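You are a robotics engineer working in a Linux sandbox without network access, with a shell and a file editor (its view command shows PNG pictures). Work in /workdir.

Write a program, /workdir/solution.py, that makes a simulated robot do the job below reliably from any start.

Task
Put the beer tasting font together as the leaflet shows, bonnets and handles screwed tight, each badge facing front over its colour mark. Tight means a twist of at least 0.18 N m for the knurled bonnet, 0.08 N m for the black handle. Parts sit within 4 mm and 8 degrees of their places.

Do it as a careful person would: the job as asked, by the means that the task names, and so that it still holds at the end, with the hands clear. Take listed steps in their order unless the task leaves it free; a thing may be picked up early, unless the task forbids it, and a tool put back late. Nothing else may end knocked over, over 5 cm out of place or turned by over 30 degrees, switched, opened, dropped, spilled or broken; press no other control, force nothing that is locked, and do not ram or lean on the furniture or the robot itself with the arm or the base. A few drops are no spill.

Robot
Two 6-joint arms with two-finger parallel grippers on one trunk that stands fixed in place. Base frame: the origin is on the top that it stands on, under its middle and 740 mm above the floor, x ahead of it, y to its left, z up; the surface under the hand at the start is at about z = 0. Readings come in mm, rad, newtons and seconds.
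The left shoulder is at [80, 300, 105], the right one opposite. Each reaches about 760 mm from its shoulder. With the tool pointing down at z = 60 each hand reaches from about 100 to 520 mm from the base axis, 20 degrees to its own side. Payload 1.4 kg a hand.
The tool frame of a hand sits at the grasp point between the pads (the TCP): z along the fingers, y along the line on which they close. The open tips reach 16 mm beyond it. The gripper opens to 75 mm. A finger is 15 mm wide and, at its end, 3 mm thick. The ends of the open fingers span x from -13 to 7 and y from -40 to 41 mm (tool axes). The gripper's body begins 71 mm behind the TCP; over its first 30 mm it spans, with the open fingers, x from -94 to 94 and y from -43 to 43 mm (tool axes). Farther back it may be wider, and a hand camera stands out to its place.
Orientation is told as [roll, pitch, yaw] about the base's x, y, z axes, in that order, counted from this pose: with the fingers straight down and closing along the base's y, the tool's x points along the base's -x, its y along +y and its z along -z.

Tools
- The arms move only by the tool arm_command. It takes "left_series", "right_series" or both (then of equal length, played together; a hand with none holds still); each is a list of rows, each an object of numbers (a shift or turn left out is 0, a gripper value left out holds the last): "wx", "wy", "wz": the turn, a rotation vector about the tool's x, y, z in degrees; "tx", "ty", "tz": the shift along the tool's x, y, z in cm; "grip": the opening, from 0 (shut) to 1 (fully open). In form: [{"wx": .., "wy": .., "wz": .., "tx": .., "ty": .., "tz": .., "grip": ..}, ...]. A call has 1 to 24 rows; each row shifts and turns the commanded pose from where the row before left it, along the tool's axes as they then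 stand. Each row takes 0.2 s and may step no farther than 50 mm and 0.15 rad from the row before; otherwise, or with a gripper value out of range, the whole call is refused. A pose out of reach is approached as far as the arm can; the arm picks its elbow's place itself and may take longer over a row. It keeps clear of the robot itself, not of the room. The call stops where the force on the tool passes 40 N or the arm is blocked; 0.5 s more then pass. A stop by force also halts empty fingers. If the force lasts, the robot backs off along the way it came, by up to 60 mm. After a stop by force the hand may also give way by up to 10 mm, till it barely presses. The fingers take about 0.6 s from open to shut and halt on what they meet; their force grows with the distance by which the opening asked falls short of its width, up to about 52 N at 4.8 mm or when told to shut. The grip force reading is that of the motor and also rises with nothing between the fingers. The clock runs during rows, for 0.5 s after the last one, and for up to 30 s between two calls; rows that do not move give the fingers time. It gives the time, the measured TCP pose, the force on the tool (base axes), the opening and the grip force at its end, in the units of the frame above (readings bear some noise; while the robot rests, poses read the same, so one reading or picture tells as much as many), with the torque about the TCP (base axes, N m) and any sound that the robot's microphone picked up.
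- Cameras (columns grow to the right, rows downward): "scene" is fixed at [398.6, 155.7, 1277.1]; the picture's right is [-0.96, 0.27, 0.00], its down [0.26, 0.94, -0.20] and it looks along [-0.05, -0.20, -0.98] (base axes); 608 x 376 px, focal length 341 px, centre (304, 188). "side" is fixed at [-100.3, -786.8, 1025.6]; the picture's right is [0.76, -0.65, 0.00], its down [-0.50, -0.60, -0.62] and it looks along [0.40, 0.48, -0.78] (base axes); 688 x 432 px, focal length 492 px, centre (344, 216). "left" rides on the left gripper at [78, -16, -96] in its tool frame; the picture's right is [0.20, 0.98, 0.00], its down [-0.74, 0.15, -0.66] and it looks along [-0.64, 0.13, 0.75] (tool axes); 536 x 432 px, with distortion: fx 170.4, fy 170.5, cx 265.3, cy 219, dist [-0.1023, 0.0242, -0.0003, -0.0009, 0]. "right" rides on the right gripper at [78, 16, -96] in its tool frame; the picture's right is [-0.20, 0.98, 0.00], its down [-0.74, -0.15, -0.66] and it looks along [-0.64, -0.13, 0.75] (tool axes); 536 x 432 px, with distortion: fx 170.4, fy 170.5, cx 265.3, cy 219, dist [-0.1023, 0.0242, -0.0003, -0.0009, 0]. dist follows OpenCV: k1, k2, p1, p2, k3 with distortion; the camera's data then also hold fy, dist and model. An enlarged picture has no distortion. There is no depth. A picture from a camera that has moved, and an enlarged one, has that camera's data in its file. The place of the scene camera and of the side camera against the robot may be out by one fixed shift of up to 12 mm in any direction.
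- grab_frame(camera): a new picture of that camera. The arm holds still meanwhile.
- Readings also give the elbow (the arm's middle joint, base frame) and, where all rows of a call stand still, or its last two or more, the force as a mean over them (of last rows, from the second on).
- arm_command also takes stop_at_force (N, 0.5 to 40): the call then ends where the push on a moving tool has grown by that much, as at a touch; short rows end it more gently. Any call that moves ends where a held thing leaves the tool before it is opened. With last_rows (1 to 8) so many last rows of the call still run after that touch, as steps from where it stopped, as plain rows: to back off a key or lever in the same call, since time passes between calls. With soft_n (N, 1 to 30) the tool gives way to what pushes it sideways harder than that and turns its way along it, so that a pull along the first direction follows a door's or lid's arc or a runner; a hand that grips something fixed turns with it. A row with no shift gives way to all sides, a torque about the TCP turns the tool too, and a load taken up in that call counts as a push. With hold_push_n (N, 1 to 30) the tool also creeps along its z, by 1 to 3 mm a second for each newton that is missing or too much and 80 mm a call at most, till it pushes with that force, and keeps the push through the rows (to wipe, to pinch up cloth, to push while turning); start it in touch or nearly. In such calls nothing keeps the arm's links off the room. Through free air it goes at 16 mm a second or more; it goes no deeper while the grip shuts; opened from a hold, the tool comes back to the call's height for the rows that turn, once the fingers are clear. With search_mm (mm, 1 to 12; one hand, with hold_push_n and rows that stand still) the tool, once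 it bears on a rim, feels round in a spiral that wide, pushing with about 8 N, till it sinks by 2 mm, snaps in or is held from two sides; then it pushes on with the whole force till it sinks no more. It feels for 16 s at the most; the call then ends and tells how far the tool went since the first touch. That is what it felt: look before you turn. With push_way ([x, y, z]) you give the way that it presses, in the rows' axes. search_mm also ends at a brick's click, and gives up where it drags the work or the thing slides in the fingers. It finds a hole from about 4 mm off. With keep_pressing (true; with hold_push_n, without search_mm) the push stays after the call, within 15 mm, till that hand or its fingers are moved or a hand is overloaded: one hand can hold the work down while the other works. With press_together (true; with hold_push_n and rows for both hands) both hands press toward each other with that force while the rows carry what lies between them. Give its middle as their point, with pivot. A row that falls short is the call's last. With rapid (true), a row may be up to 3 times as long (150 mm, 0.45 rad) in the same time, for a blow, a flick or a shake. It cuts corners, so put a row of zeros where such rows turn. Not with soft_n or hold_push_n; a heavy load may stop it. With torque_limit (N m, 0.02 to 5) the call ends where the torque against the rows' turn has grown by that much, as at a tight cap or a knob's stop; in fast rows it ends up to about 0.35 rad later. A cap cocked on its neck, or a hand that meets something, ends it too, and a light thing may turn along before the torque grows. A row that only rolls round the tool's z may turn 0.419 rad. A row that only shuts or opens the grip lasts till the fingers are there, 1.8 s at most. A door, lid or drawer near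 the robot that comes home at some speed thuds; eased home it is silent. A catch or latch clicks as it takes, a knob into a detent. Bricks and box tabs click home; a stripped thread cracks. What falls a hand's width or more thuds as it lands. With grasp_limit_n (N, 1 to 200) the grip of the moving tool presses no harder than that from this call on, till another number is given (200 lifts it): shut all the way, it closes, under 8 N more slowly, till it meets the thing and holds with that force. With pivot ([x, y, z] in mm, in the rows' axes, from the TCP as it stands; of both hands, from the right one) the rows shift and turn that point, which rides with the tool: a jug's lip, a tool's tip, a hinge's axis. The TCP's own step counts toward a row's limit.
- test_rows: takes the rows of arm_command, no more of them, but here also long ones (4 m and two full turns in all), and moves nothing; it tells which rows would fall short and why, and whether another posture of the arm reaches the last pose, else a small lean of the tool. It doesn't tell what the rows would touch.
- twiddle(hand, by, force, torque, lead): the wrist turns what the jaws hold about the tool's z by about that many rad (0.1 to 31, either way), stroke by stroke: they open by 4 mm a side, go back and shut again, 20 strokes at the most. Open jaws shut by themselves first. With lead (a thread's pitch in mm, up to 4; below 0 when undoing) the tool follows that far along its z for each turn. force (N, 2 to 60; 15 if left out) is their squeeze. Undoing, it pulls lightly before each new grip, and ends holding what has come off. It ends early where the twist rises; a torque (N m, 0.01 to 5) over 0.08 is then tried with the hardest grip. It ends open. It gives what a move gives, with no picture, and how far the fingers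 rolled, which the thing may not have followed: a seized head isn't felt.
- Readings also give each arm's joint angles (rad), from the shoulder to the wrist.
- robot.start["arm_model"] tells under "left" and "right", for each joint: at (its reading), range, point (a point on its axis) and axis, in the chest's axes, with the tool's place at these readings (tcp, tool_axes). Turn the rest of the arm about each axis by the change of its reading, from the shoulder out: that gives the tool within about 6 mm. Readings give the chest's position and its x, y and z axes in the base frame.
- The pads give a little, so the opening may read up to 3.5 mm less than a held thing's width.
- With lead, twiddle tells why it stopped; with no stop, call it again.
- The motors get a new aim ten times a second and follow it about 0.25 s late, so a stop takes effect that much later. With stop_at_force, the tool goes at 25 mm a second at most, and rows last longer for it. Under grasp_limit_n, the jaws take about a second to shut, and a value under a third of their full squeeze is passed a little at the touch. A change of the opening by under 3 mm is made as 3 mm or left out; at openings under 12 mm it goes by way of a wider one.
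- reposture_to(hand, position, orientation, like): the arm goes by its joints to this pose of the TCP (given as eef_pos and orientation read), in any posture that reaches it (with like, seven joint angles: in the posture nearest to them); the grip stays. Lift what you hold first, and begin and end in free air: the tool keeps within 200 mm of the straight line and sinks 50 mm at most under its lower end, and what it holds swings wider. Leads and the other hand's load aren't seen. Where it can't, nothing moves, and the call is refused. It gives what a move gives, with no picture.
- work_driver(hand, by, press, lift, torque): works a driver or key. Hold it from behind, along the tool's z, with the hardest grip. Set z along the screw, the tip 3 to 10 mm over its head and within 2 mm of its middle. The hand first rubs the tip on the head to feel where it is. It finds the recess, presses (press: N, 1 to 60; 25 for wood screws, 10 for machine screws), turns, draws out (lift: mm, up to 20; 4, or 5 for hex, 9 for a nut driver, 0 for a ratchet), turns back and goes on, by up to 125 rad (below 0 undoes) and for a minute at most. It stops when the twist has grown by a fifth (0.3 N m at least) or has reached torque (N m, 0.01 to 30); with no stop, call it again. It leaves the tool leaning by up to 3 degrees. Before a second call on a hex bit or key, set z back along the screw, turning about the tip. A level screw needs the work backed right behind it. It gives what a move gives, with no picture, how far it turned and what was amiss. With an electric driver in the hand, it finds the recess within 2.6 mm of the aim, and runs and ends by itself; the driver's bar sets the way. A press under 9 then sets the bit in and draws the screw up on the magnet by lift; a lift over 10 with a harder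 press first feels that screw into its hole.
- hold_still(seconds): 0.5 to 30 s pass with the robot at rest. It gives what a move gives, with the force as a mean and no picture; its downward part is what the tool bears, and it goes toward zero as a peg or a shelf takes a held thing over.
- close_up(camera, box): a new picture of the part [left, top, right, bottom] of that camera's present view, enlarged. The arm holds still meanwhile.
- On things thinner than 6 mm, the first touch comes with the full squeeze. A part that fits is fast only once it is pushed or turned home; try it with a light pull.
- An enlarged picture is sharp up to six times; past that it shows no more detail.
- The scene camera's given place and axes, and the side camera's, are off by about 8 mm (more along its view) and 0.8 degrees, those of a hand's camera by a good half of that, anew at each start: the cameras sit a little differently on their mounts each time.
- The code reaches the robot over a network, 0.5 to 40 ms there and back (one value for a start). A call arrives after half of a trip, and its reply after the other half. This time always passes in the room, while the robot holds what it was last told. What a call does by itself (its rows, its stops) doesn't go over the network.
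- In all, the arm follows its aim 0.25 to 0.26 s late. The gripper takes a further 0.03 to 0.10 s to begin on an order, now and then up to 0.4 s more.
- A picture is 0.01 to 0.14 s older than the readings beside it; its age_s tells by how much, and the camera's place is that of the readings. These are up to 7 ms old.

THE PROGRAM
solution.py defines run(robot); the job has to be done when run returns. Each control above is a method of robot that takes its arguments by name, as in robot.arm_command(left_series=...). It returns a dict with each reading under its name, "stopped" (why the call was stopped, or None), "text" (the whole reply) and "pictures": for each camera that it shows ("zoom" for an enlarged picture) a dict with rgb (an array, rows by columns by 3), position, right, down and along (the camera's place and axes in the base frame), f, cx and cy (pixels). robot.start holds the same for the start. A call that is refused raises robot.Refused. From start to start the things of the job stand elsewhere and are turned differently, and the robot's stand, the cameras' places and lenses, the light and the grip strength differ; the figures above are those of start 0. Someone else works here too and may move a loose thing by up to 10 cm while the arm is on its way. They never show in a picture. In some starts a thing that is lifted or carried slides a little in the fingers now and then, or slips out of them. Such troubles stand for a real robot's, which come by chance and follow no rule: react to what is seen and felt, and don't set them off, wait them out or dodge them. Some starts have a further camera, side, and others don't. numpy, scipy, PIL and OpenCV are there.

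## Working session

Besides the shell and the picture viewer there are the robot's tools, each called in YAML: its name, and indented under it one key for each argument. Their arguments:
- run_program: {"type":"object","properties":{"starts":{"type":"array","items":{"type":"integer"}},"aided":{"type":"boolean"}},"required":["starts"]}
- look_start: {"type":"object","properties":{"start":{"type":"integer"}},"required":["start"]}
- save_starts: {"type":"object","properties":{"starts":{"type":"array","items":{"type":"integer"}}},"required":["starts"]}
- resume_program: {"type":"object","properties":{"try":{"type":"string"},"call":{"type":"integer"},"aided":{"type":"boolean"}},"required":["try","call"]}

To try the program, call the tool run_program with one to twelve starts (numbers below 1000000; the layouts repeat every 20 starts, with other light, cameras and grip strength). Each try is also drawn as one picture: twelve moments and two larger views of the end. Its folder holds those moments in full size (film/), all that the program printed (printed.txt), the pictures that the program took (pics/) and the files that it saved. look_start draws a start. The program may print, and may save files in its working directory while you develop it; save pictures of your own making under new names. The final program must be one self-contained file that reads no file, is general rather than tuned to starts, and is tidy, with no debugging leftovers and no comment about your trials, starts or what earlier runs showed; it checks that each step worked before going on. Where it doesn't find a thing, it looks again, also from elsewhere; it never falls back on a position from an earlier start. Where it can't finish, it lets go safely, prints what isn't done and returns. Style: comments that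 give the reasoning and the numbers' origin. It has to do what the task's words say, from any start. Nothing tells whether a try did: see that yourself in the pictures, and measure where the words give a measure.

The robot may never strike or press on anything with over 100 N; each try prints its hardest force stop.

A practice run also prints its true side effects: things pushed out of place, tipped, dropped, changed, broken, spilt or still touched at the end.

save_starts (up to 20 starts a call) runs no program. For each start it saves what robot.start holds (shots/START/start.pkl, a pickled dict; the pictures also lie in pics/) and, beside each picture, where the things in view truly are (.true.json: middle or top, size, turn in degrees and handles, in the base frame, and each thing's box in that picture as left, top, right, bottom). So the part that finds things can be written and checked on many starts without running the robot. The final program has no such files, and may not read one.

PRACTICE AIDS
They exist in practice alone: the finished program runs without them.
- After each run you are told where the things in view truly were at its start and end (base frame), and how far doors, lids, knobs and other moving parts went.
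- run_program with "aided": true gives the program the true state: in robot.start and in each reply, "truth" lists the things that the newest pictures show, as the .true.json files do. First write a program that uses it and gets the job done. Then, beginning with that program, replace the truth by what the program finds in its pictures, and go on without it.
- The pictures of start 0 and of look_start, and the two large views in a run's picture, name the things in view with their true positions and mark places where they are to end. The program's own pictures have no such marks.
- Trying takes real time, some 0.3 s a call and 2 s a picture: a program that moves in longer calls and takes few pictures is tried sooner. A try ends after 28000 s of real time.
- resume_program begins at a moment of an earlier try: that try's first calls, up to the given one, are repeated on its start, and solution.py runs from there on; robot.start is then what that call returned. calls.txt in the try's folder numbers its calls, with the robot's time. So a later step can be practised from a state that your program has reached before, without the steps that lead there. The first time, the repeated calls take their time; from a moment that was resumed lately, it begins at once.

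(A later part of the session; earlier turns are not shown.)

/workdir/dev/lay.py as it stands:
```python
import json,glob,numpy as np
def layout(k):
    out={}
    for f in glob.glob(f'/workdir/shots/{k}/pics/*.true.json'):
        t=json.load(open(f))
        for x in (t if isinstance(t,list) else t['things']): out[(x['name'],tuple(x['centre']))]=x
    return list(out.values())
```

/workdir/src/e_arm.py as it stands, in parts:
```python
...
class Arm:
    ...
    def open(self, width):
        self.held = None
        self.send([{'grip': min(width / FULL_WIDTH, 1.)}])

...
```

run_program:
  starts: [5,8,14,17]
  aided: true

```text
start 5: the program ran to its end; ended at 725 s after 474 calls; force stops 0; side effects: none; picture: runs/038_start5/film.png
truly, at the start (base frame, mm): ball pin middle [308.0, 48.0, 43.0], turned -91.0 degrees; nylon washer middle [309.0, 93.0, 21.0], turned -91.0 degrees; yellow beer badge middle [380.0, -428.0, 48.0], turned -90.0 degrees; ball pin middle [383.0, 47.0, 43.0], turned -91.0 degrees; nylon washer middle [384.0, 92.0, 21.0], turned -91.0 degrees; blue beer badge middle [455.0, -428.0, 48.0], turned -90.0 degrees; ball pin middle [458.0, 45.0, 43.0], turned -91.0 degrees; nylon washer middle [459.0, 90.0, 21.0], turned -91.0 degrees; red beer badge middle [305.0, -428.0, 48.0], turned -90.0 degrees; narrow drip tray middle [303.0, 310.0, 11.0], turned 59.0 degrees; drip grid middle [342.0, -616.0, 7.0], turned 131.0 degrees; knurled bonnet middle [310.0, 137.0, 18.0], turned -91.0 degrees; black handle middle [291.0, -371.0, 22.0], turned -69.0 degrees; knurled bonnet middle [385.0, 136.0, 18.0], turned -91.0 degrees; black handle middle [380.0, -355.0, 48.0], turned -90.0 degrees; knurled bonnet middle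 [460.0, 134.0, 18.0], turned -91.0 degrees
truly, at the end (base frame, mm): ball pin middle [355.0, -55.0, 205.0], turned -90.0 degrees; nylon washer middle [355.0, -150.0, 201.0], turned -122.0 degrees; yellow beer badge middle [380.0, -428.0, 48.0], turned -90.0 degrees; ball pin middle [355.0, -150.0, 205.0], turned -105.0 degrees; nylon washer middle [355.0, -54.0, 201.0], turned -106.0 degrees; blue beer badge middle [455.0, -428.0, 48.0], turned -90.0 degrees; ball pin middle [355.0, -245.0, 205.0], turned -75.0 degrees; nylon washer middle [437.0, 71.0, 13.0], turned 168.0 degrees; red beer badge middle [305.0, -428.0, 48.0], turned -90.0 degrees; narrow drip tray middle [336.0, -149.0, 19.0], turned -90.0 degrees; drip grid middle [337.0, -147.0, 31.0], turned -90.0 degrees; knurled bonnet middle [310.0, 137.0, 18.0], turned -91.0 degrees; black handle middle [291.0, -371.0, 22.0], turned -69.0 degrees; knurled bonnet middle [385.0, 135.0, 18.0], turned -91.0 degrees; black handle middle [380.0, -355.0, 48.0], turned -90.0 degrees; knurled bonnet middle [460.0, 134.0, 18.0], turned -91.0 degrees
Stopped, as no arm can bring the washer to its place. Not done: the washers, the bonnets, the handles, the badges

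start 8: the program ran to its end; ended at 1853 s after 1170 calls; force stops 0; side effects: none; picture: runs/038_start8/film.png
truly, at the start (base frame, mm): ball pin middle [255.0, 157.0, 43.0], turned -81.0 degrees; nylon washer middle [248.0, 201.0, 21.0], turned -81.0 degrees; yellow beer badge middle [408.0, -317.0, 48.0], turned -89.0 degrees; ball pin middle [329.0, 169.0, 43.0], turned -81.0 degrees; nylon washer middle [322.0, 213.0, 21.0], turned -81.0 degrees; blue beer badge middle [483.0, -316.0, 48.0], turned -89.0 degrees; ball pin middle [403.0, 181.0, 43.0], turned -81.0 degrees; nylon washer middle [396.0, 225.0, 21.0], turned -81.0 degrees; red beer badge middle [333.0, -318.0, 48.0], turned -89.0 degrees; narrow drip tray middle [271.0, 387.0, 11.0], turned 16.0 degrees; drip grid middle [361.0, -504.0, 7.0], turned 151.0 degrees; knurled bonnet middle [241.0, 245.0, 18.0], turned -81.0 degrees; black handle middle [333.0, -245.0, 48.0], turned -89.0 degrees; knurled bonnet middle [315.0, 257.0, 18.0], turned -81.0 degrees; black handle middle [425.0, -247.0, 22.0], turned -116.0 degrees; knurled bonnet middle [378.0, 270.0, 18.0], turned -114.0 degrees
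truly, at the end (base frame, mm): ball pin middle [355.0, 45.0, 205.0], turned -105.0 degrees; yellow beer badge middle [408.0, -317.0, 48.0], turned -89.0 degrees; ball pin middle [355.0, -50.0, 205.0], turned -105.0 degrees; nylon washer middle [355.0, -50.0, 200.0], turned -106.0 degrees; blue beer badge middle [483.0, -316.0, 48.0], turned -89.0 degrees; ball pin middle [355.0, -145.0, 205.0], turned -75.0 degrees; red beer badge middle [333.0, -318.0, 48.0], turned -89.0 degrees; narrow drip tray middle [336.0, -49.0, 19.0], turned -90.0 degrees; drip grid middle [337.0, -50.0, 31.0], turned -90.0 degrees; knurled bonnet middle [355.0, 45.0, 199.0], turned -125.0 degrees; black handle middle [355.0, 45.0, 262.0], turned -55.0 degrees; knurled bonnet middle [355.0, -50.0, 199.0], turned -132.0 degrees; black handle middle [423.0, -246.0, 22.0], turned 174.0 degrees; knurled bonnet middle [355.0, -145.0, 199.0], turned 132.0 degrees; black handle middle [355.0, -50.0, 262.0], turned -40.0 degrees
Stopped, as no arm can bring the handle to its place. Not done: the handles, the badges

start 14: the program ran to its end; ended at 282 s after 183 calls; force stops 0; side effects: none; picture: runs/038_start14/film.png
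truly, at the start (base frame, mm): ball pin middle [338.0, 43.0, 43.0], turned -90.0 degrees; nylon washer middle [338.0, 88.0, 21.0], turned -90.0 degrees; yellow beer badge middle [401.0, -417.0, 48.0], turned -90.0 degrees; ball pin middle [413.0, 43.0, 43.0], turned -90.0 degrees; nylon washer middle [413.0, 88.0, 21.0], turned -90.0 degrees; blue beer badge middle [476.0, -418.0, 48.0], turned -90.0 degrees; ball pin middle [488.0, 43.0, 43.0], turned -90.0 degrees; nylon washer middle [488.0, 88.0, 21.0], turned -90.0 degrees; red beer badge middle [326.0, -417.0, 48.0], turned -90.0 degrees; narrow drip tray middle [406.0, 352.0, 11.0], turned 41.0 degrees; drip grid middle [371.0, -605.0, 7.0], turned -170.0 degrees; knurled bonnet middle [338.0, 132.0, 18.0], turned -90.0 degrees; black handle middle [219.0, -381.0, 12.0], turned -158.0 degrees; knurled bonnet middle [413.0, 132.0, 18.0], turned -90.0 degrees; black handle middle [401.0, -344.0, 48.0], turned -90.0 degrees; knurled bonnet middle [488.0, 132.0, 18.0], turned -90.0 degrees
truly, at the end (base frame, mm): ball pin middle [338.0, 43.0, 43.0], turned -90.0 degrees; nylon washer middle [338.0, 88.0, 21.0], turned -90.0 degrees; yellow beer badge middle [401.0, -417.0, 48.0], turned -90.0 degrees; ball pin middle [413.0, 43.0, 43.0], turned -90.0 degrees; nylon washer middle [413.0, 88.0, 21.0], turned -90.0 degrees; blue beer badge middle [476.0, -418.0, 48.0], turned -90.0 degrees; ball pin middle [488.0, 43.0, 43.0], turned -90.0 degrees; nylon washer middle [488.0, 88.0, 21.0], turned -90.0 degrees; red beer badge middle [326.0, -417.0, 48.0], turned -90.0 degrees; narrow drip tray middle [335.0, -152.0, 24.0], turned -90.0 degrees; drip grid middle [371.0, -605.0, 7.0], turned -170.0 degrees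; knurled bonnet middle [338.0, 132.0, 18.0], turned -90.0 degrees; black handle middle [219.0, -381.0, 12.0], turned -158.0 degrees; knurled bonnet middle [413.0, 132.0, 18.0], turned -90.0 degrees; black handle middle [401.0, -344.0, 48.0], turned -90.0 degrees; knurled bonnet middle [488.0, 132.0, 18.0], turned -90.0 degrees
Stopped, as no arm can bring the tray to its place. Not done: the tray, the grid, the pins, the washers, the bonnets, the handles, the badges

start 17: the program ran to its end; ended at 386 s after 269 calls; force stops 0; side effects: none; picture: runs/038_start17/film.png
truly, at the start (base frame, mm): ball pin middle [284.0, 46.0, 43.0], turned -91.0 degrees; nylon washer middle [285.0, 91.0, 21.0], turned -91.0 degrees; yellow beer badge middle [345.0, -420.0, 48.0], turned -88.0 degrees; ball pin middle [359.0, 45.0, 43.0], turned -91.0 degrees; nylon washer middle [360.0, 90.0, 21.0], turned -91.0 degrees; blue beer badge middle [420.0, -418.0, 48.0], turned -88.0 degrees; ball pin middle [434.0, 44.0, 43.0], turned -91.0 degrees; nylon washer middle [435.0, 89.0, 21.0], turned -91.0 degrees; red beer badge middle [270.0, -422.0, 48.0], turned -88.0 degrees; narrow drip tray middle [259.0, 275.0, 11.0], turned 168.0 degrees; drip grid middle [284.0, -538.0, 7.0], turned 2.0 degrees; knurled bonnet middle [286.0, 151.0, 18.0], turned -53.0 degrees; black handle middle [284.0, -339.0, 22.0], turned -138.0 degrees; knurled bonnet middle [360.0, 134.0, 18.0], turned -91.0 degrees; black handle middle [345.0, -327.0, 21.0], turned -149.0 degrees; knurled bonnet middle [435.0, 133.0, 18.0], turned -91.0 degrees
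truly, at the end (base frame, mm): ball pin middle [284.0, 46.0, 43.0], turned -91.0 degrees; nylon washer middle [285.0, 91.0, 21.0], turned -91.0 degrees; yellow beer badge middle [345.0, -420.0, 48.0], turned -88.0 degrees; ball pin middle [359.0, 45.0, 43.0], turned -91.0 degrees; nylon washer middle [360.0, 90.0, 21.0], turned -91.0 degrees; blue beer badge middle [420.0, -418.0, 48.0], turned -88.0 degrees; ball pin middle [434.0, 44.0, 43.0], turned -91.0 degrees; nylon washer middle [435.0, 89.0, 21.0], turned -91.0 degrees; red beer badge middle [270.0, -422.0, 48.0], turned -88.0 degrees; narrow drip tray middle [336.0, -153.0, 24.0], turned 90.0 degrees; drip grid middle [336.0, -152.0, 36.0], turned 90.0 degrees; knurled bonnet middle [286.0, 151.0, 18.0], turned -53.0 degrees; black handle middle [284.0, -339.0, 22.0], turned -138.0 degrees; knurled bonnet middle [360.0, 134.0, 18.0], turned -91.0 degrees; black handle middle [345.0, -327.0, 21.0], turned -149.0 degrees; knurled bonnet middle [435.0, 133.0, 18.0], turned -91.0 degrees
Stopped, as no arm can bring the grid to its place. Not done: the grid, the pins, the washers, the bonnets, the handles, the badges
```

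```bash
cd /workdir; ./lg 038_start14 60 -m -q | cut -c1-260 | head -60; ./lg 038_start17 60 -q | cut -c1-260 | head -70
```

```text
 #23boa.85/230^4 #24han.02/1 #26han.01/1
[79] missing ['handle', 'handle'] #31han.04/6 #33han.22/13 #34han.32/35 #35han.31/6 #36han.12/11
[104] found handle [223.36 -372.65 11.1 ] [-0.37 0.93 0.04] #40han.03/4
[111] found handle [580.93 -351.78 11.47] [0.32 0.94 0.07]
[111] ('yellow', 'blue', 'red') font [451.49 -139.91]
[111] checkpoint 111
[111] carry tray left final 0.76 [1.1 -26.7 25.4 0. 2.8 0. ] #43tra.57/112^4 #45tra.48/137^3 #46tra.29/102
[141] over [-0.05 0.4 16.19]
[144] over [-0.12 0.51 13.93]
[145] down [0. 0. 0.] [0.89 -1.55 10.88] [4.6, -10.5, 0.6]
[146] down [0. 0. 0.] [-1.03 -1.53 6.66] [5.9, -11.1, -0.1]
[147] down [0. 0. 0.] [1.4 -2.54 4.76] [2.1, -4.2, 0.0]
[148] down [0. 0. 0.] [1.9 -2.38 4.56] [-1.8, 2.3, -1.5] #54tra.44/117^3
[159]  truth narrow drip tray [301.0, -154.0, 24.0] yaw -91.0 tilt 2 [8.0, 40.0]
[159]  truth drip grid [371.0, -605.0, 7.0] yaw -170.0 tilt 0 [0.0, 14.0]
[159] confirm tray [-0.67 -2.58 1.88 -0.02 0.32 0.62]
[159] tray -0.7 34.9 37.7
[159] poke right 0.397703642345115 (np.float64(0.0), np.float64(0.767944870877505), 0)
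[165] touch [1.03 -1.18 0.12] [-1.1, 0.0, 2.0]
[166] touch [0.18 -1.1 -6.91] [-3.8, -0.5, -0.5]
[167] touch [1.44 1.86 -1.19] [2.3, 1.0, 0.3] #57tra.32/95 #59tra.29/96^2 #61tra.35/87
[177] TROUBLE the tray is not where it was put
[180] found tray [345.07 -141.17 20.27] [0. 0.03 1. ]
[180]  steps[0][1](bench)
[180]  bring(bench, Stop(tray, outside, 10), done)
[180]  carry = next_carry(bench, goal)
[180] <run_path>.Failed: no arm can bring the tray to its place
[180] checkpoint 180
[183] checkpoint 183
 #20bon.06/5 #23boa.78/204^5 #24han.15/9 #25han.06/10
[79] missing ['bonnet', 'handle', 'handle'] #31bon.07/13
[90] found bonnet [282.75 158.66 16.84] [0. 0.01 1. ] #35han.14/22
[101] found handle [282.48 -333.11 17.2 ] [0.22 0.97 -0.03] #39han.07/17 #41han.20/27
[109] found handle [342.89 -320.54 18.01] [-0.62 0.78 -0.08]
[109] ('yellow', 'blue', 'red') font [442.68 -143.06] ck109
[109] carry tray left [290. 340. 0.] 1.0 [23.6 -26.7 24.5 0. 3.1 0. ]
[152]  truth narrow drip tray [295.0, 332.0, 11.0] yaw -179.0 tilt 0 [0.0, 22.0]
[152]  truth drip grid [284.0, -538.0, 7.0] yaw 2.0 tilt 0 [0.0, 14.0] c1.2
[152] carry tray left final 0.58 [1.1 -26.7 25.4 0. 2.8 0. ] #61tra.21/70 #63tra.22/70 #65tra.38/102^4
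[204]  truth narrow drip tray [301.0, -155.0, 24.0] yaw 91.0 tilt 2 [8.0, 40.0]
[204]  truth drip grid [284.0, -538.0, 7.0] yaw 2.0 tilt 0 [0.0, 14.0] c3.7
[204] tray -0.6 34.2 36.1 #68tra.33/104^2 #70tra.49/131
[220]  truth narrow drip tray [335.0, -153.0, 24.0] yaw 90.0 tilt 2 [8.0, 40.0]
[220]  truth drip grid [284.0, -538.0, 7.0] yaw 2.0 tilt 0 [0.0, 14.0] c1.4
[220] tray 0.2 2.6 1.1 ck220
[220] carry grid right final 0.76 [27. 0. 22.5 0. 3.1 0. ] #81gri.81/281^6
[266]  truth narrow drip tray [336.0, -153.0, 24.0] yaw 90.0 tilt 2 [8.0, 40.0]
[266]  truth drip grid [336.0, -152.0, 36.0] yaw 90.0 tilt 2 [24.0, 48.0] c5.5
[266] TROUBLE no finger reaches the grid
[266]  steps[0][1](bench)
[266]  bring(bench, Stop(grid, leaning, 10, leaning[:3, 2]), done)
[266]  carry = next_carry(bench, goal)
[266] <run_path>.Failed: no arm can bring the grid to its place ck266 ck269
```

```bash
cd /workdir && cat src/c_models.py | head -88; ./vf 038_start14 1 46 54 57; python -c "
from PIL import Image; print(Image.open('/tmp/a.png').size)"
```

```text
# ======================================================================== the things
# Sizes come from fitting these solids to hand-camera pictures from many sides.
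# The font's origin is on the table under its column; x points from the taps to the column.

TAP_X, TAP_PITCH, TAP_TOP, SOCKET_TOP = -89.9, 95., 197.7, 214.7
PLATE_TOP, FENCE_X, TRAY_X, BOARD_TOP = 8.2, -81.2, -109.2, 10.
BRIGHT = (1 / 3,) * 3
COLOURS = {'yellow': (0., 1., -1.), 'blue': (-1., 0., 1.), 'red': (1., -1., 0.)}


def font_model():
    solids = [Box((-194.4, -149, 0), (52.9, 149, PLATE_TOP), weight=.5),
              Box((FENCE_X, -141.8, PLATE_TOP), (-75.9, 141.8, 17.3), DARK),
              upright(0, 0, 22, 169.9, 27.2, look=WARM, ends=(NO_END, NO_END)),
              upright(0, 0, PLATE_TOP, 13.2, 43.4, look=WARM, weight=.5, sides=False),
              Rod((0, -132, 169.9), (0, 132, 169.9), 26.4, look=WARM)]
    solids += [Box((-132.5, s * 136.75, PLATE_TOP), (FENCE_X, s * 141.8, 17.3), DARK) for s in (-1, 1)]
    for y in (TAP_PITCH, 0, -TAP_PITCH):
        solids += [Box((-7.45, y - 14.45, 192), (7.45, y + 14.45, SOCKET_TOP), DARK),
                   Box((-7.75, y - 12.15, 200.6), (-7.45, y + 12.15, 212.1), BRIGHT, face=-X),
                   upright(TAP_X, y, 184, TAP_TOP, 11.05, ends=(NO_END, FLAT_END)),
                   upright(TAP_X, y, 154, 184, 13.5, ends=(NO_END, NO_END)),
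                   Rod((TAP_X, y, 166.2), (-33, y, 166.2), 7.9, weight=.5, ends=(NO_END, NO_END)),
                   Rod((-33, y, 166.2), (-15, y, 166.2), 15, weight=0),
                   upright(-111.5, y, 112, 141, 6, weight=.5, ends=(FLAT_END, NO_END)),
                   Rod((-111.5, y, 141), (-100, y, 160.7), 6, weight=.3, ends=(NO_END, NO_END))]
    return Thing('font', solids, (-70, 0, 100), 230)


def parts_board_model():
    solids = [Box((-109.2, -64.2, 0), (109.2, 64.2, BOARD_TOP), WARM), Box((-100, -60, BOARD_TOP), (100, -30, 21.2))]
    solids += [upright(x, 0, BOARD_TOP, 18, 7.2, look=DARK, weight=.3, ends=(NO_END, NO_END)) for x in (-75, 0, 75)]
    return Thing('parts board', solids, (0, 0, 10), 130, np.eye(4))


def handle_board_model():
    solids = [Box((-109.4, -64.4, 0), (109.4, 64.4, BOARD_TOP), WARM)]
    solids += [Box((x - 7.55, -42.35, BOARD_TOP), (x + 7.55, -13.65, 25.8)) for x in (-75, 0, 75)]
    return Thing('handle board', solids, (0, 0, 10), 130, np.eye(4))


def leaflet_model(width):
    """A card, 297 mm high, that leans back by 30 degrees on a stand. It faces -x."""
    corners = np.array([(0, 1, 0), (0, -1, 0), (148, -1, 257), (148, 1, 257)]) * [1, width / 2, 1]
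    rim = [Line(a, b, (a + b) / 2 - corners.mean(0), BRIGHT) for a, b in zip(corners, np.roll(corners, 1, 0))]
    return Thing('leaflet', rim + [Hull(np.vstack([corners, corners[:2] + 200 * X]), -1)], (90, 0, 110), 290)


def part_model(kind, colour=None):
    """A part's origin is the middle of its foot. A badge faces -x; tray and grid lie along x."""
    if kind == 'pin':
        # Chrome mirrors its surroundings along the outline, so the rims count for more.
        foot = dict(ends=(FLAT_END, NO_END))
        solids = [upright(0, 0, 0, 14, 3, **foot), Ball((0, 0, 19.7), 6.8, weight=.7),
                  upright(0, 0, 25.4, 50, 3.9, weight=.7, **foot), upright(0, 0, 50, 64.3, 3.95, **foot),
                  upright(0, 0, 64.3, 66, 3.95, 2.9, weight=2.)]
    elif kind == 'washer':
        # White, but in the hand's shade it is darker than what lies behind it.
        solids = [upright(0, 0, 0, 5, 10.45), Ring((0, 0, 5), Z, 4.8, weight=.5)]
    elif kind == 'bonnet':
        solids = [upright(0, 0, 0, 15.9, 15.6), Ring((0, 0, 15.9), Z, 4.8, DARK), Ring((0, 0, 0), -Z, 11.5)]
    elif kind == 'handle':
        solids = [upright(0, 0, 0, 15.7, 9.2, look=WARM)]
        solids += turned([(15.7, 9.2), (64.5, 13.25), (71, 12.05), (74.3, 5)], look=DARK)
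    elif kind == 'badge':
        ink = {'yellow': DARK, None: ANY}.get(colour, BRIGHT)
        solids = [Rod((-.2, 0, 47), (4, 0, 47), 29, look=DARK, ends=(NO_END, FLAT_END)),
                  Rod((-3.6, 0, 47), (-.2, 0, 47), 28.8, look=COLOURS.get(colour, ANY)),
                  Ring((-3.6, 0, 47), -X, 25.3, ink), Box((-3.5, -11, 0), (3.5, 11, 20), DARK, .5)]
    elif kind == 'tray':
        solids = [Box((-134.5, -27.7, 0), (134.5, 27.7, 21.5), DARK)]
    else:
        solids = [Box((-134.8, -27.8, 6.2), (134.8, 27.8, 13.8), axes=(0,)), Slots(123, 13.8, 8.9, 5),
                  Box((-123, -20.3, 13.8), (123, 20.3, 13.81), DARK, face=Z, axes=(0,))]
    height, radius = {'pin': (66, 35), 'washer': (5, 12), 'bonnet': (16, 19), 'handle': (75, 40),
                      'badge': (76, 42), 'tray': (22, 140), 'grid': (14, 140)}[kind]
    part = Thing(f'{colour} {kind}' if colour else kind, solids, (0, 0, height / 2), radius)
    part.kind, part.colour, part.height = kind, colour, height
    return part


# Where the parts belong on their boards: kind, y and z. They come in threes, 75 mm apart in x.
STORED = {'parts board': (('pin', -45, BOARD_TOP), ('washer', 0, 18), ('bonnet', 44.5, BOARD_TOP)),
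          'handle board': (('handle', 45, BOARD_TOP), ('badge', -28, BOARD_TOP))}
STORED_DOUBT = spread(1.5, 1.5, .5, .01, .01, .01)
FOUND_DOUBT = spread(5, 4, .3, .002, .002, .015)       # of a thing that a fixed camera has found
(1072, 1302)
```

View /tmp/a.png

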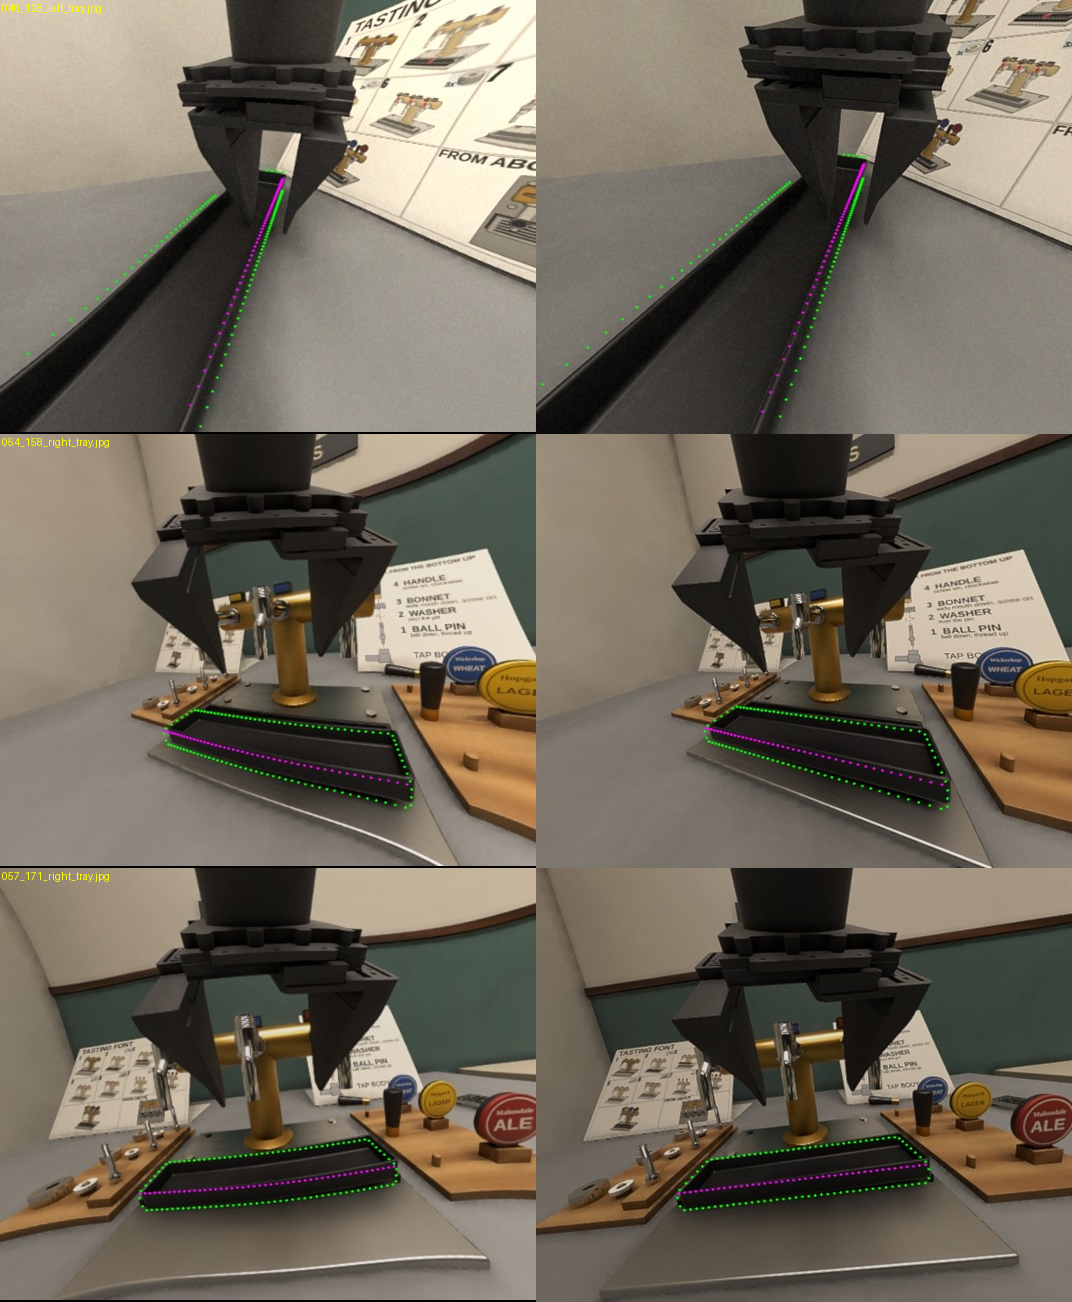

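```bash
cd /workdir && ./lg 038_start5 330 -q | cut -c1-260 | tail -22; ./lg 038_start8 760 -q | cut -c1-260 | tail -32; ./lg 038_start8 0 760 -q | grep -E "TROUBLE|tray |riding|REF|stopped" | grep -v truth | cut -c1-200
```

```text
 c0.3 ck355 ck355
[355] carry washer left final 0.99 [-2.9 0. 15.6 0. 2.5 0. ] c0.7 ck398
[398] carry washer right final 0.99 [-2.9 0. 15.6 0. 2.5 0. ] c0.1 ck440
[440] carry washer right final 0.94 [-2.9 0. 15.6 0. 2.5 0. ]
[459] stopped stopped in row 6 (right hand): the held thing left the tool; the commanded pose is now the measured one
[459] TROUBLE the washer slipped out of the fingers
[459] TROUBLE the washer slipped out of the fingers
[468] found washer [443. 90.66 12.2 ] [0. -0. 1.]
[468] carry washer left [316.16 111.63 18.1 ] 0.05 [-4.4 0. 17.7 0. 2.4 0. ]
[471] TROUBLE the washer cannot be taken this way
[471]  steps[0][1](bench)
[471]  bring(bench, goal, done)
[471]  carry = next_carry(bench, goal)
[471] <run_path>.Failed: no arm can bring the washer to its place ck471 ck474

[788] stopped stopped in row 7 (right hand): the torque grew by the amount asked; the commanded pose is now the measured one t44!
[794] stopped stopped in row 3 (right hand): the torque grew by the amount asked; the commanded pose is now the measured one t18!
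[797] screwed 2 1113 ck797
[797] carry bonnet left [200. 40. 0.] 1.0 [0.1 0. 20.4 0. 2.6 0. ] #202bon.79/102^4 c0.7
[839] carry bonnet right final 0.99 [-2. 0. 20. 0. 2.5 0. ] c0.1 #227fon.46/272 #229fon.41/209
[941] stopped stopped in row 7 (right hand): the torque grew by the amount asked; the commanded pose is now the measured one t45!
[945] stopped stopped in row 3 (right hand): the torque grew by the amount asked; the commanded pose is now the measured one t15!
[948] screwed 2 1108 ck948 ck948
[948] carry handle right final 0.99 [-1.3 0. 65.4 0. 2.2 0. ]
[973] second look 0.35 c0.6
[1049] stopped stopped in row 5 (left hand): the torque grew by the amount asked; the commanded pose is now the measured one t30!
[1055] stopped stopped in row 2 (left hand): the torque grew by the amount asked; the commanded pose is now the measured one t1!
[1058] screwed 2 1083 ck1058
[1058] carry handle right final 0.87 [-1.3 0. 65.4 0. 2.2 0. ]
[1073] slid handle board 0 0.59 #260han.49/70
[1092] second look 0.37 #262han.41/61 #263han.39/61^2
[1102] second look 0.46 c0.3
[1158] stopped stopped in row 5 (right hand): the torque grew by the amount asked; the commanded pose is now the measured one t31!
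[1164] stopped stopped in row 2 (right hand): the torque grew by the amount asked; the commanded pose is now the measured one t2!
[1167] screwed 2 1083 ck1167
[1167]  steps[0][1](bench)
[1167]  bring(bench, goal, done)
[1167]  carry = next_carry(bench, goal)
[1167] <run_path>.Failed: no arm can bring the handle to its place ck1167 ck1170
[95] carry tray left final 0.83 [5.6 -26.7 24.5 0. 3.1 0. ] #48tra.43/111
[144] tray -0.2 38.5 37.4 #51tra.42/107
[162] tray 0.1 0.2 2.3 ck162
[228] riding 1 [0.38 0.31 0.33 0.46] [0.01 0.52 2.78 0. -0.02 -0.01]
[266] riding None [0.68 0.58 0.36 0.36] [0. 2.49 -0.45 -0. 0. 0. ]
[494] TROUBLE the fingers missed the washer #144boa.43/156^4
[676] stopped stopped in row 8 (left hand): the torque grew by the amount asked; the commanded pose is now the measured one t53!
[682] stopped stopped in row 2 (left hand): the torque grew by the amount asked; the commanded pose is now the measured one t3!
```

```bash
cd /workdir && cat dev/off.py dev/rep.py | head -90; cat dev/p6.py; sed -n 1,140p src/d_hand.py | grep -n "def \|^[A-Z_]* =" ; ./v 2 1 runs/038_start8/film/*1[12]*.png 2>/dev/null; ls runs/038_start8/film | head -20
```

```text
import glob,pickle,sys,time,os
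exec(''.join(open(f).read() for f in sorted(glob.glob('/workdir/src/*.py'))))
exec(open('/workdir/dev/lay.py').read())
np.set_printoptions(precision=2, suppress=True, linewidth=200)
FONTS=[(442,-125),(427,-139),(408,-250),(421,-143),(438,-167),(468,-143),(378,-94),(365,-88),(436,-45),(409,-162),(396,-79),(387,-67),(448,-147),(439,-55),(460,-140),(452,-12),(440,-55),(429,-142),(335,-81),(430,-118)]
class Rb: pass
def fake(k):
    r=Rb();r.start=pickle.load(open(f'/workdir/shots/{k}/start.pkl','rb'));b=Bench(r);b.readings=dict(r.start)
    for h in SIDE: setp(b,h,park_poses(h)[-1])
    b.font=font_model();b.put(b.font,flat(*FONTS[k]))
    L=layout(k);g=lambda n:[x for x in L if n in x['name'] and 'board' not in x['name']]
    P=lambda x,d=0:flat(*x['centre'][:2],(x['yaw']+d)*DEG)
    pin=min(g('pin'),key=lambda x:x['centre'][0])
    for m,T in zip(b.boards,(P(pin,90)@shift(75,45),P(g('yellow')[0],90)@shift(0,28))): b.put(m,T)
    for n in ('tray','grid'): b.put(b.all(n)[0],P(g(n)[0]))
    for x in L:
        if 'leaflet' in x['name'] or 'card' in x['name']: b.cards=getattr(b,'cards',[])+[x]
    return b
def parts(b,kind): return [t for t in b.things if t.kind==kind]
def setp(b,h,T):
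    b.readings[h+'_eef_pos']=T[:3,3];b.readings[h+'_orientation']=Rotation.from_matrix((T@FINGERS_DOWN)[:3,:3]).as_euler('xyz');b.arms[h].command=T
class Upk(pickle.Unpickler):
    def persistent_load(s,k): return None if k=='robot' else globals()[k]
def ld(p): return Upk(open(p,'rb')).load()
Box.axes = (0, 1, 2)
class Spy: pass
# offline replay of a run's replies, whatever the calls ask
exec(open('/workdir/dev/off.py').read())
import json,traceback
from PIL import Image
def pic(f):
    d=json.load(open(f[:-4]+'.json'));d['rgb']=np.array(Image.open(f).convert('RGB'));return d
class End(BaseException): pass
class Replay:
    class Refused(Exception): pass
    def __init__(s,run):
        s.d=glob.glob(f'/workdir/runs/{run}*')[0];k=int(s.d.split('start')[-1]);s.n=0
        s.start=dict(pickle.load(open(f'/workdir/shots/{k if os.path.exists(f"/workdir/shots/{k}") else k%20}/start.pkl','rb')))
        s.start['pictures']={f.split('_')[-1][:-4]:pic(f) for f in sorted(glob.glob(s.d+'/pics/000_*.png'),key=lambda f:'side' in f)}
        s.calls=pickle.load(open(s.d+'/calls.pkl','rb')) if os.path.exists(s.d+'/calls.pkl') else None
        s.pics=sorted([f for f in glob.glob(s.d+'/pics/*.png') if '/000_' not in f],key=lambda f:int(f.split('/')[-1].split('_')[0]))
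    def __getattr__(s,k):
        def call(**kw):
            if s.calls is None:
                if k=='arm_command':
                    r=dict(s.b.readings);s.b.readings=r
                    for h in SIDE: setp(s.b,h,s.b.arms[h].command)
                    r['stopped']=None;return r
                r={}
            else:
                if s.n>=len(s.calls): raise End
                _,kk,_,r=s.calls[s.n];s.n+=1
                if kk!=k: raise End(f'call {s.n}: {k} asked, {kk} recorded')
            if k in('grab_frame','close_up'):
                if not s.pics: raise End
                r=dict(r,pictures={'zoom' if k=='close_up' else kw['camera']:pic(s.pics.pop(0))})
            return r
        return call
src=open('/workdir/dev/harness.py').read()
exec(src[src.index('def draw'):src.index('NOTES')])
def LOG(*a): print(*a,flush=True)
def truth(*a): pass
def checkpoint(b): pass
SHOW=[];NN=[0]
def note(self,camera,thing,pictures,fit):
    NN[0]+=1;print(f' #{NN[0]}{thing.name[:3]}{min(fit.score,fit.all_round):.2f}/{fit.hits:.0f}^{np.abs(fit.x[:3]).max():.0f}'.replace('0.','.',1),end='',flush=True)
    if NN[0] in SHOW: cv2.imwrite(f'/tmp/n{NN[0]}.jpg',np.hstack([draw(p,[(thing.solids,fit.T)],self.blockers(thing))[:376] for p in pictures])[...,::-1])
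Bench.note=note
def replay(run):
    r=Replay(run);r.b=Bench(r);NN[0]=0;return r.b
exec(open('dev/off.py').read())
kind=os.environ.get('KIND','handle');N=int(os.environ.get('N',3))
for k in map(int,sys.argv[1:]):
    b=fake(k);b.parts=[t for t in b.things if t.kind];rng=np.random.default_rng(k);print(k,end=' ')
    t,g=parts(b,'tray')[0],parts(b,'grid')[0];t.T=b.font.T@flat(TRAY_X,0,math.pi/2,8.2);g.T=shift(0,0,16)@t.T
    order=list(HEIGHTS)
    for kk in order[:order.index(kind)]:
        for p,y in zip(parts(b,kk),(95,0,-95)): p.T=b.font.T@shift(TAP_X,y,HEIGHTS[kk][0])
    for n in range(N):
        p=parts(b,kind)[n%3];T0=p.T;b.forget(p)
        while True:
            pt=T0[:3,3]+np.r_[rng.normal(0,35,2),0];p.T=lying(b,p,pt,rng.uniform(0,6.28)) if kind in RINGS else flat(*pt[:2],0,ground(b,pt))
            pts=apply(p.T,part_outline(p)[:,:3])
            if min(o.distance(pts).min() for o in b.things)>-1.5: break
        b.put(p,p.T);goal=Stop(p,b.font.T@shift(TAP_X*(kind!='badge'),(95,0,-95)[(n+k)%3],HEIGHTS[kind][1]),HEIGHTS[kind][2]-HEIGHTS[kind][1]);t0=time.time()
        try: c=next_carry(b,goal);print('D' if c.end is goal else 'R',round(c.ease,2),round(lean_of(c.grasp.G@FINGERS_DOWN)/DEG),c.grasp.cost,f'{time.time()-t0:.0f}s',end=' | ')
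        except Failed:
            s=Stop(p,p.T,16);print('NONE',round(max(s.best(a,g)[0] for a in b.arms.values() for g in list_grasps(kind)),2),p.centre().round(),f'{time.time()-t0:.0f}s',end=' | ')
        p.T=T0
    print()
7:FINGER = np.array([[7, 0, 16], [-6, 0, 16], [7, 3.4, 16], [-6, 3.4, 16], [14, 0, -66],
9:WING = np.array([[x, y, z] for x, z in ((-50, -38), (-50, -70), (-90, -63), (-90, -70)) for y in (0, 14)])
10:PAD_CORNER = np.array([7., 0., 16.])
11:FULL_WIDTH = 75.
14:def hand_solids(width, margin):
19:def finger_edges(width, eye):
23:        def line(a, b, outward, weight=1.):
41:def hand_balls(width, eye):
58:def find_mount(pictures, widths, nominal):
75:    def __init__(self):
78:    def renew(self, name, cov, keep=0.):
85:    def learn(self, rate, prior, fit):
105:    def __init__(self, hand, doubts):
111:    def nearness(self, q):
114:    def bent(self, q):
118:    def base(self):
121:    def tool(self, q):
124:    def joints(self, T):
131:    def move_to(self, q):
00_0s.png
01_69s.png
02_119s.png
03_194s.png
04_291s.png
05_427s.png
06_661s.png
07_791s.png
08_979s.png
09_1223s.png
10_1505s.png
11_1853s.png
```

```bash
cd /workdir && cat src/g_hunt.py
```

```text
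# ======================================================================== looking for lost parts

# Length and width of the patch that a small part makes from above.
PATCHES = {'pin': (55, 10), 'washer': (19, 19), 'bonnet': (28, 26), 'handle': (60, 24), 'badge': (52, 50)}
# A part that has fallen over rests on two rings, given by their heights along it and their radii.
RINGS = {'pin': ((20, 7), (64.5, 3.9)), 'bonnet': ((0, 15.6), (16, 15.6)),
         'handle': ((0, 9.2), (64.5, 13.25)), 'badge': ((0, 3.5), (70, 3.5))}


def ground(bench, point):
    """The height of what a part would lie on there: table, board, plate, tray or grid."""
    heights = np.arange(44.5, 0, -1)
    line = np.column_stack([np.tile(point[:2], (len(heights), 1)), heights])
    inside = np.any([thing.distance(line) < 0 for thing in bench.things if thing.radius > 100], 0)
    return heights[inside.argmax()] + .5 if inside.any() else 0.


def lying(bench, part, point, yaw):
    """The pose of a part that lies with its middle over the point and its top toward yaw."""
    way, ((z0, r0), (z1, r1)) = np.array([math.cos(yaw), math.sin(yaw), 0]), RINGS[part.kind]
    h0, h1 = (ground(bench, point + (z - part.height / 2) * way) + r for z, r in RINGS[part.kind])
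    slope = math.asin(np.clip((h1 - h0) / (z1 - z0), -.6, .6))
    middle = max(h0 + (part.height / 2 - z0) * math.sin(slope), ground(bench, point) + (r0 + r1) / 2)
    return flat(*point[:2], yaw, middle) @ turn(Y, math.pi / 2 - slope) @ shift(z=-part.height / 2)


def resting_poses(bench, part, point, count):
    """The ways in which a part can rest at a point, with count directions where that matters."""
    yaws, standing = np.linspace(0, 2 * math.pi, count, endpoint=False), flat(*point[:2], 0, ground(bench, point))
    if part.kind in ('tray', 'grid'):
        return [standing @ turn(Z, yaw / 2) for yaw in yaws]
    poses = [lying(bench, part, point, yaw) for yaw in yaws if part.kind in RINGS]
    if part.kind == 'badge':
        return poses + [T @ turn(Z, math.pi) for T in poses]
    return [standing] + poses


def stored_places(bench, kind):
    """The empty places for such a part on its board."""
    places = [board.T @ shift(x, y, z) for board in bench.boards
              for stored, y, z in STORED[board.name] if stored == kind for x in (-75, 0, 75)]
    return [T for T in places if all(math.dist(t.T[:3, 3], T[:3, 3]) > 15 for t in bench.things if t.kind)]


def resting_doubt(part, T, slide, askew=1.):
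    """Doubt about a pose that rests on something, tipping and turning about the part's middle."""
    upright_and_round = abs(T[2, 2]) > .9 and part.kind != 'badge'
    carried = adjoint(inv(T) @ shift(*apply(T, part.middle)))
    tip, spin = (.03, .001) if upright_and_round else (.05, .14)
    return carried @ spread(slide, slide, 1.3 * askew, tip * askew, tip * askew, spin) @ carried.T


def known(bench, part, T):
    """Whether a part at T would be where another one is known to be."""
    return any(other.distance(apply(T, [part.middle]))[0] < 3 for other in bench.things
               if other.kind in PATCHES and other is not part)


def sight_marks(arm, point, pictures):
    """Sights the board or font that is nearest to the point, which sets the arm right there."""
    marks = [t for t in arm.bench.things if t is arm.bench.font or t in arm.bench.boards]
    mark = min(marks, key=lambda t: t.distance(point[None])[0])
    return mark.distance(point[None])[0] > 130 or arm.sight(mark, pictures)


def go_and_see(bench, point, distance, tilt, turned_by=0., rather=None):
    """Brings a hand's camera to a view of the point. Returns the arm, or None if neither can."""
    for arm in sorted(bench.arms.values(), key=lambda a: math.dist(point, arm_base(a.hand)) - 150 * (a is rather)):
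        bench.clear_for(arm)
        T = viewpoint(arm, point, distance, tilt, turned_by)
        if T is not None:
            arm.travel(T, FULL_WIDTH)
            return arm
    return None


def try_poses(arm, part, poses, slide, pictures):
    """The poses to which a part's fits lead from these poses, the best first."""
    trials = []
    for part.T in poses:
        part.doubt = resting_doubt(part, part.T, slide)
        fit = arm.match(part, pictures, budget=1000, keep=2)
        trials.append((fit.all_round * math.sqrt(fit.hits), part.T @ twist(fit.x)))
    return [T for _, T in sorted(trials, key=lambda trial: -trial[0]) if not known(arm.bench, part, T)]


def identify(arm, part, point):
    """Tries all the ways in which the part could rest on the sight line through the point."""
    bench = arm.bench
    pictures = arm.pictures((point, part.radius + 35), wide=False)
    eye, poses = pictures[0].C[:3, 3], resting_poses(bench, part, point, 16)
    if part.kind == 'bonnet':
        poses.append(poses[0] @ shift(z=part.height) @ turn(X, math.pi))
    poses = [shift(*(eye - point)[:2] * (apply(T, part.middle)[2] - point[2]) / (eye - point)[2]) @ T for T in poses]
    poses += [T for T in stored_places(bench, part.kind) if math.dist(T[:2, 3], point[:2]) < 50]
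    for part.T in try_poses(arm, part, poses, 6, pictures)[:1]:
        part.doubt = resting_doubt(part, part.T, 3)
        if abs(part.T[2, 2]) < .8:
            if part.kind != 'badge':
                part.T = shift(*part.T[:3, 3]) @ turn(Z, math.atan2(part.T[1, 2], part.T[0, 2])) @ turn(Y, lean_of(part.T))
            # It may lie askew, across an edge or on a peg.
            part.doubt = resting_doubt(part, part.T, 5, askew=4.)
        return arm.sight(part, pictures, .45, budget=8000, keep=5)
    return False


def scan(bench, part, point, reach, tilt=10 * DEG):
    """Looks for a small part within reach of the point, with a hand's camera."""
    arm = go_and_see(bench, point, 200, tilt)
    if arm is None:
        return False
    pictures, level = arm.pictures((point, reach + 40)), max(ground(bench, point), BOARD_TOP) + 2
    sight_marks(arm, point, pictures)
    view = TopView(pictures, level, bench.blockers(part))
    feature = view.oddness(PATCHES[part.kind][1] + 25)
    view.only_near(point, reach + 50)
    spots = [np.r_[T[:2, 3], level] for T in view.patches(feature, *PATCHES[part.kind], 4)]
    if part.kind in ('washer', 'bonnet'):
        # These may be of the table's colour, but their outline is the same however they stand.
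        poses = [resting_poses(bench, part, point + (*step, 0), 0)[0] for step in lattice((reach, 40), (reach, 40))]
        spots[:0] = [apply(T, part.middle) for T in try_poses(arm, part, poses, 10, pictures[1:])[:1]]
    return any(identify(arm, part, spot) for spot in spots)


def seek(bench, thing):
    """Finds a board, the tray or the grid: from the fixed cameras, or else from the hands."""
    if find(bench, thing, bench.overview()):
        return
    for y in (400, -450, 0):
        arm = go_and_see(bench, np.array([340., bench.font.T[1, 3] + y, 0.]), 380, 10 * DEG)
        if arm and find(bench, thing, {arm.hand: arm.pictures()}):
            return
    raise Failed(f'the {thing.name} is nowhere to be seen')


def hunt(bench, part):
    """Finds a lost part: round where it was, where the fixed cameras see something odd that
    has changed, and at last by sweeping the table and the corners under the font."""
    if part.board:
        visit(bench, part.board)
    last, part.board = part.centre() * [1, 1, 0] + BOARD_TOP * Z, None
    if ground(bench, last) + part.height > part.centre()[2]:
        part.doubt = resting_doubt(part, part.T, 3)
        arm = go_and_see(bench, part.centre(), 120 + part.radius, 35 * DEG)
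        if arm and look_at_part(arm, part, .5, wary=True):
            return
    if part.kind not in PATCHES:
        return seek(bench, part)
    if scan(bench, part, last, 100):
        return
    for name, pictures in bench.overview().items():
        view = TopView(pictures, BOARD_TOP + 2, bench.blockers(part))
        feature = view.oddness(PATCHES[part.kind][1] + 25)
        view.only_table(bench.font)
        if name in bench.earlier:
            feature = np.minimum(feature, view.change(TopView(bench.earlier[name], BOARD_TOP + 2, [bench.pole])))
        for T in view.patches(feature, *PATCHES[part.kind], 3):
            if scan(bench, part, T[:3, 3] + BOARD_TOP * Z, 30):
                return
    spots = [np.array([x, y, BOARD_TOP]) for x in (200, 370, 540) for y in range(-680, 681, 170)]
    for spot in sorted(spots, key=lambda spot: math.dist(spot, last))[:12]:
        if scan(bench, part, spot, 110, 30 * DEG):
            return
    raise Failed(f'the {part.name} is nowhere to be seen')


def visit(bench, board):
    """Looks at a board from near, and returns the arm that did. If someone has moved the board,
    it is sought anew, and its parts go along."""
    for tilt in (15 * DEG, 25 * DEG, 5 * DEG):
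        arm = go_and_see(bench, board.centre() - 25 * X, 250, tilt)
        if arm and arm.sight(board, arm.pictures((board.centre(), 140)), .55, wary=True):
            return arm
        seek(bench, board)
    raise Failed(f'the {board.name} is not to be seen from near')


def colours_at(pictures, points):
    """Which of the three colours is at which of three points."""
    chromas = []
    for picture, point in zip(pictures, points):
        pixels = picture.pixels(apply(inv(picture.C), point)).round().astype(int).clip(0, picture.size - 1)
        rgb = np.median(picture.rgb[pixels[:, 1], pixels[:, 0]], axis=0)
        chromas.append(rgb / (rgb.sum() + 20))
    return max(itertools.permutations(COLOURS), key=lambda names: sum(c @ COLOURS[n] for c, n in zip(chromas, names)))


def read_marks(bench):
    """Each hand looks at the font from two sides, to learn its arm's errors. Returns the
    colours of the marks, from the left."""
    font, colours = bench.font, None
    for arm in bench.arms.values():
        bench.clear_for(arm)
        calibrate(arm)
        sightings = 0
        for tilt, turned_by in ((55, 0.), (40, .6), (30, 0.), (60, .4)):
            T = viewpoint(arm, apply(font.T, (-70, 0, 150)), 260, tilt * DEG, turned_by * SIDE[arm.hand])
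            if T is not None and sightings < 2:
                arm.travel(T, FULL_WIDTH)
                pictures = arm.pictures((font.centre() + 40 * Z, 180))
                sightings += arm.sight(font, pictures, .55, wary=True)
                if sightings and not colours:
                    patch = np.c_[np.zeros(15), lattice((6, 3), (2, 2))]
                    marks = [apply(font.T, patch + (-7.75, y, 206.3)) for y in (TAP_PITCH, 0, -TAP_PITCH)]
                    colours = colours_at(pictures[1:] * 3, marks)
        if not sightings:
            raise Failed(f'the {arm.hand} hand does not see the font')
    return colours


def check_boards(bench):
    """Looks at the parts on each board, reads the badges' colours, and finds what has strayed."""
    missing = []
    for board in bench.boards:
        arm = visit(bench, board)
        for kind, y, z in STORED[board.name]:
            row = [part for part in bench.things if part.board is board and part.kind == kind]
            pictures = [arm.pictures((part.centre(), part.radius + 25), wide=False)[0] for part in row]
            if kind == 'badge':
                # The top of the face, which the badge in front does not hide.
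                patch = np.c_[np.full(15, -3.4), lattice((8, 4), (2, 2)) + (0, 65)]
                for part, colour in zip(row, colours_at(pictures, [apply(part.T, patch) for part in row])):
                    part.solids, part.colour, part.name = part_model(kind, colour).solids, colour, f'{colour} badge'
            missing += [part for part, picture in zip(row, pictures) if not arm.sight(part, [picture], .45)]
    LOG('missing', [p.name for p in missing])
    for part in missing:
        bench.forget(part)
    # These were gone before the first pictures, so a change since then does not point to them.
    earlier, bench.earlier = bench.earlier, {}
    for part in missing:
        part.board = None
        hunt(bench, part)
        LOG('found', part.name, part.centre(), part.T[:3, 2])
    bench.earlier = earlier
```

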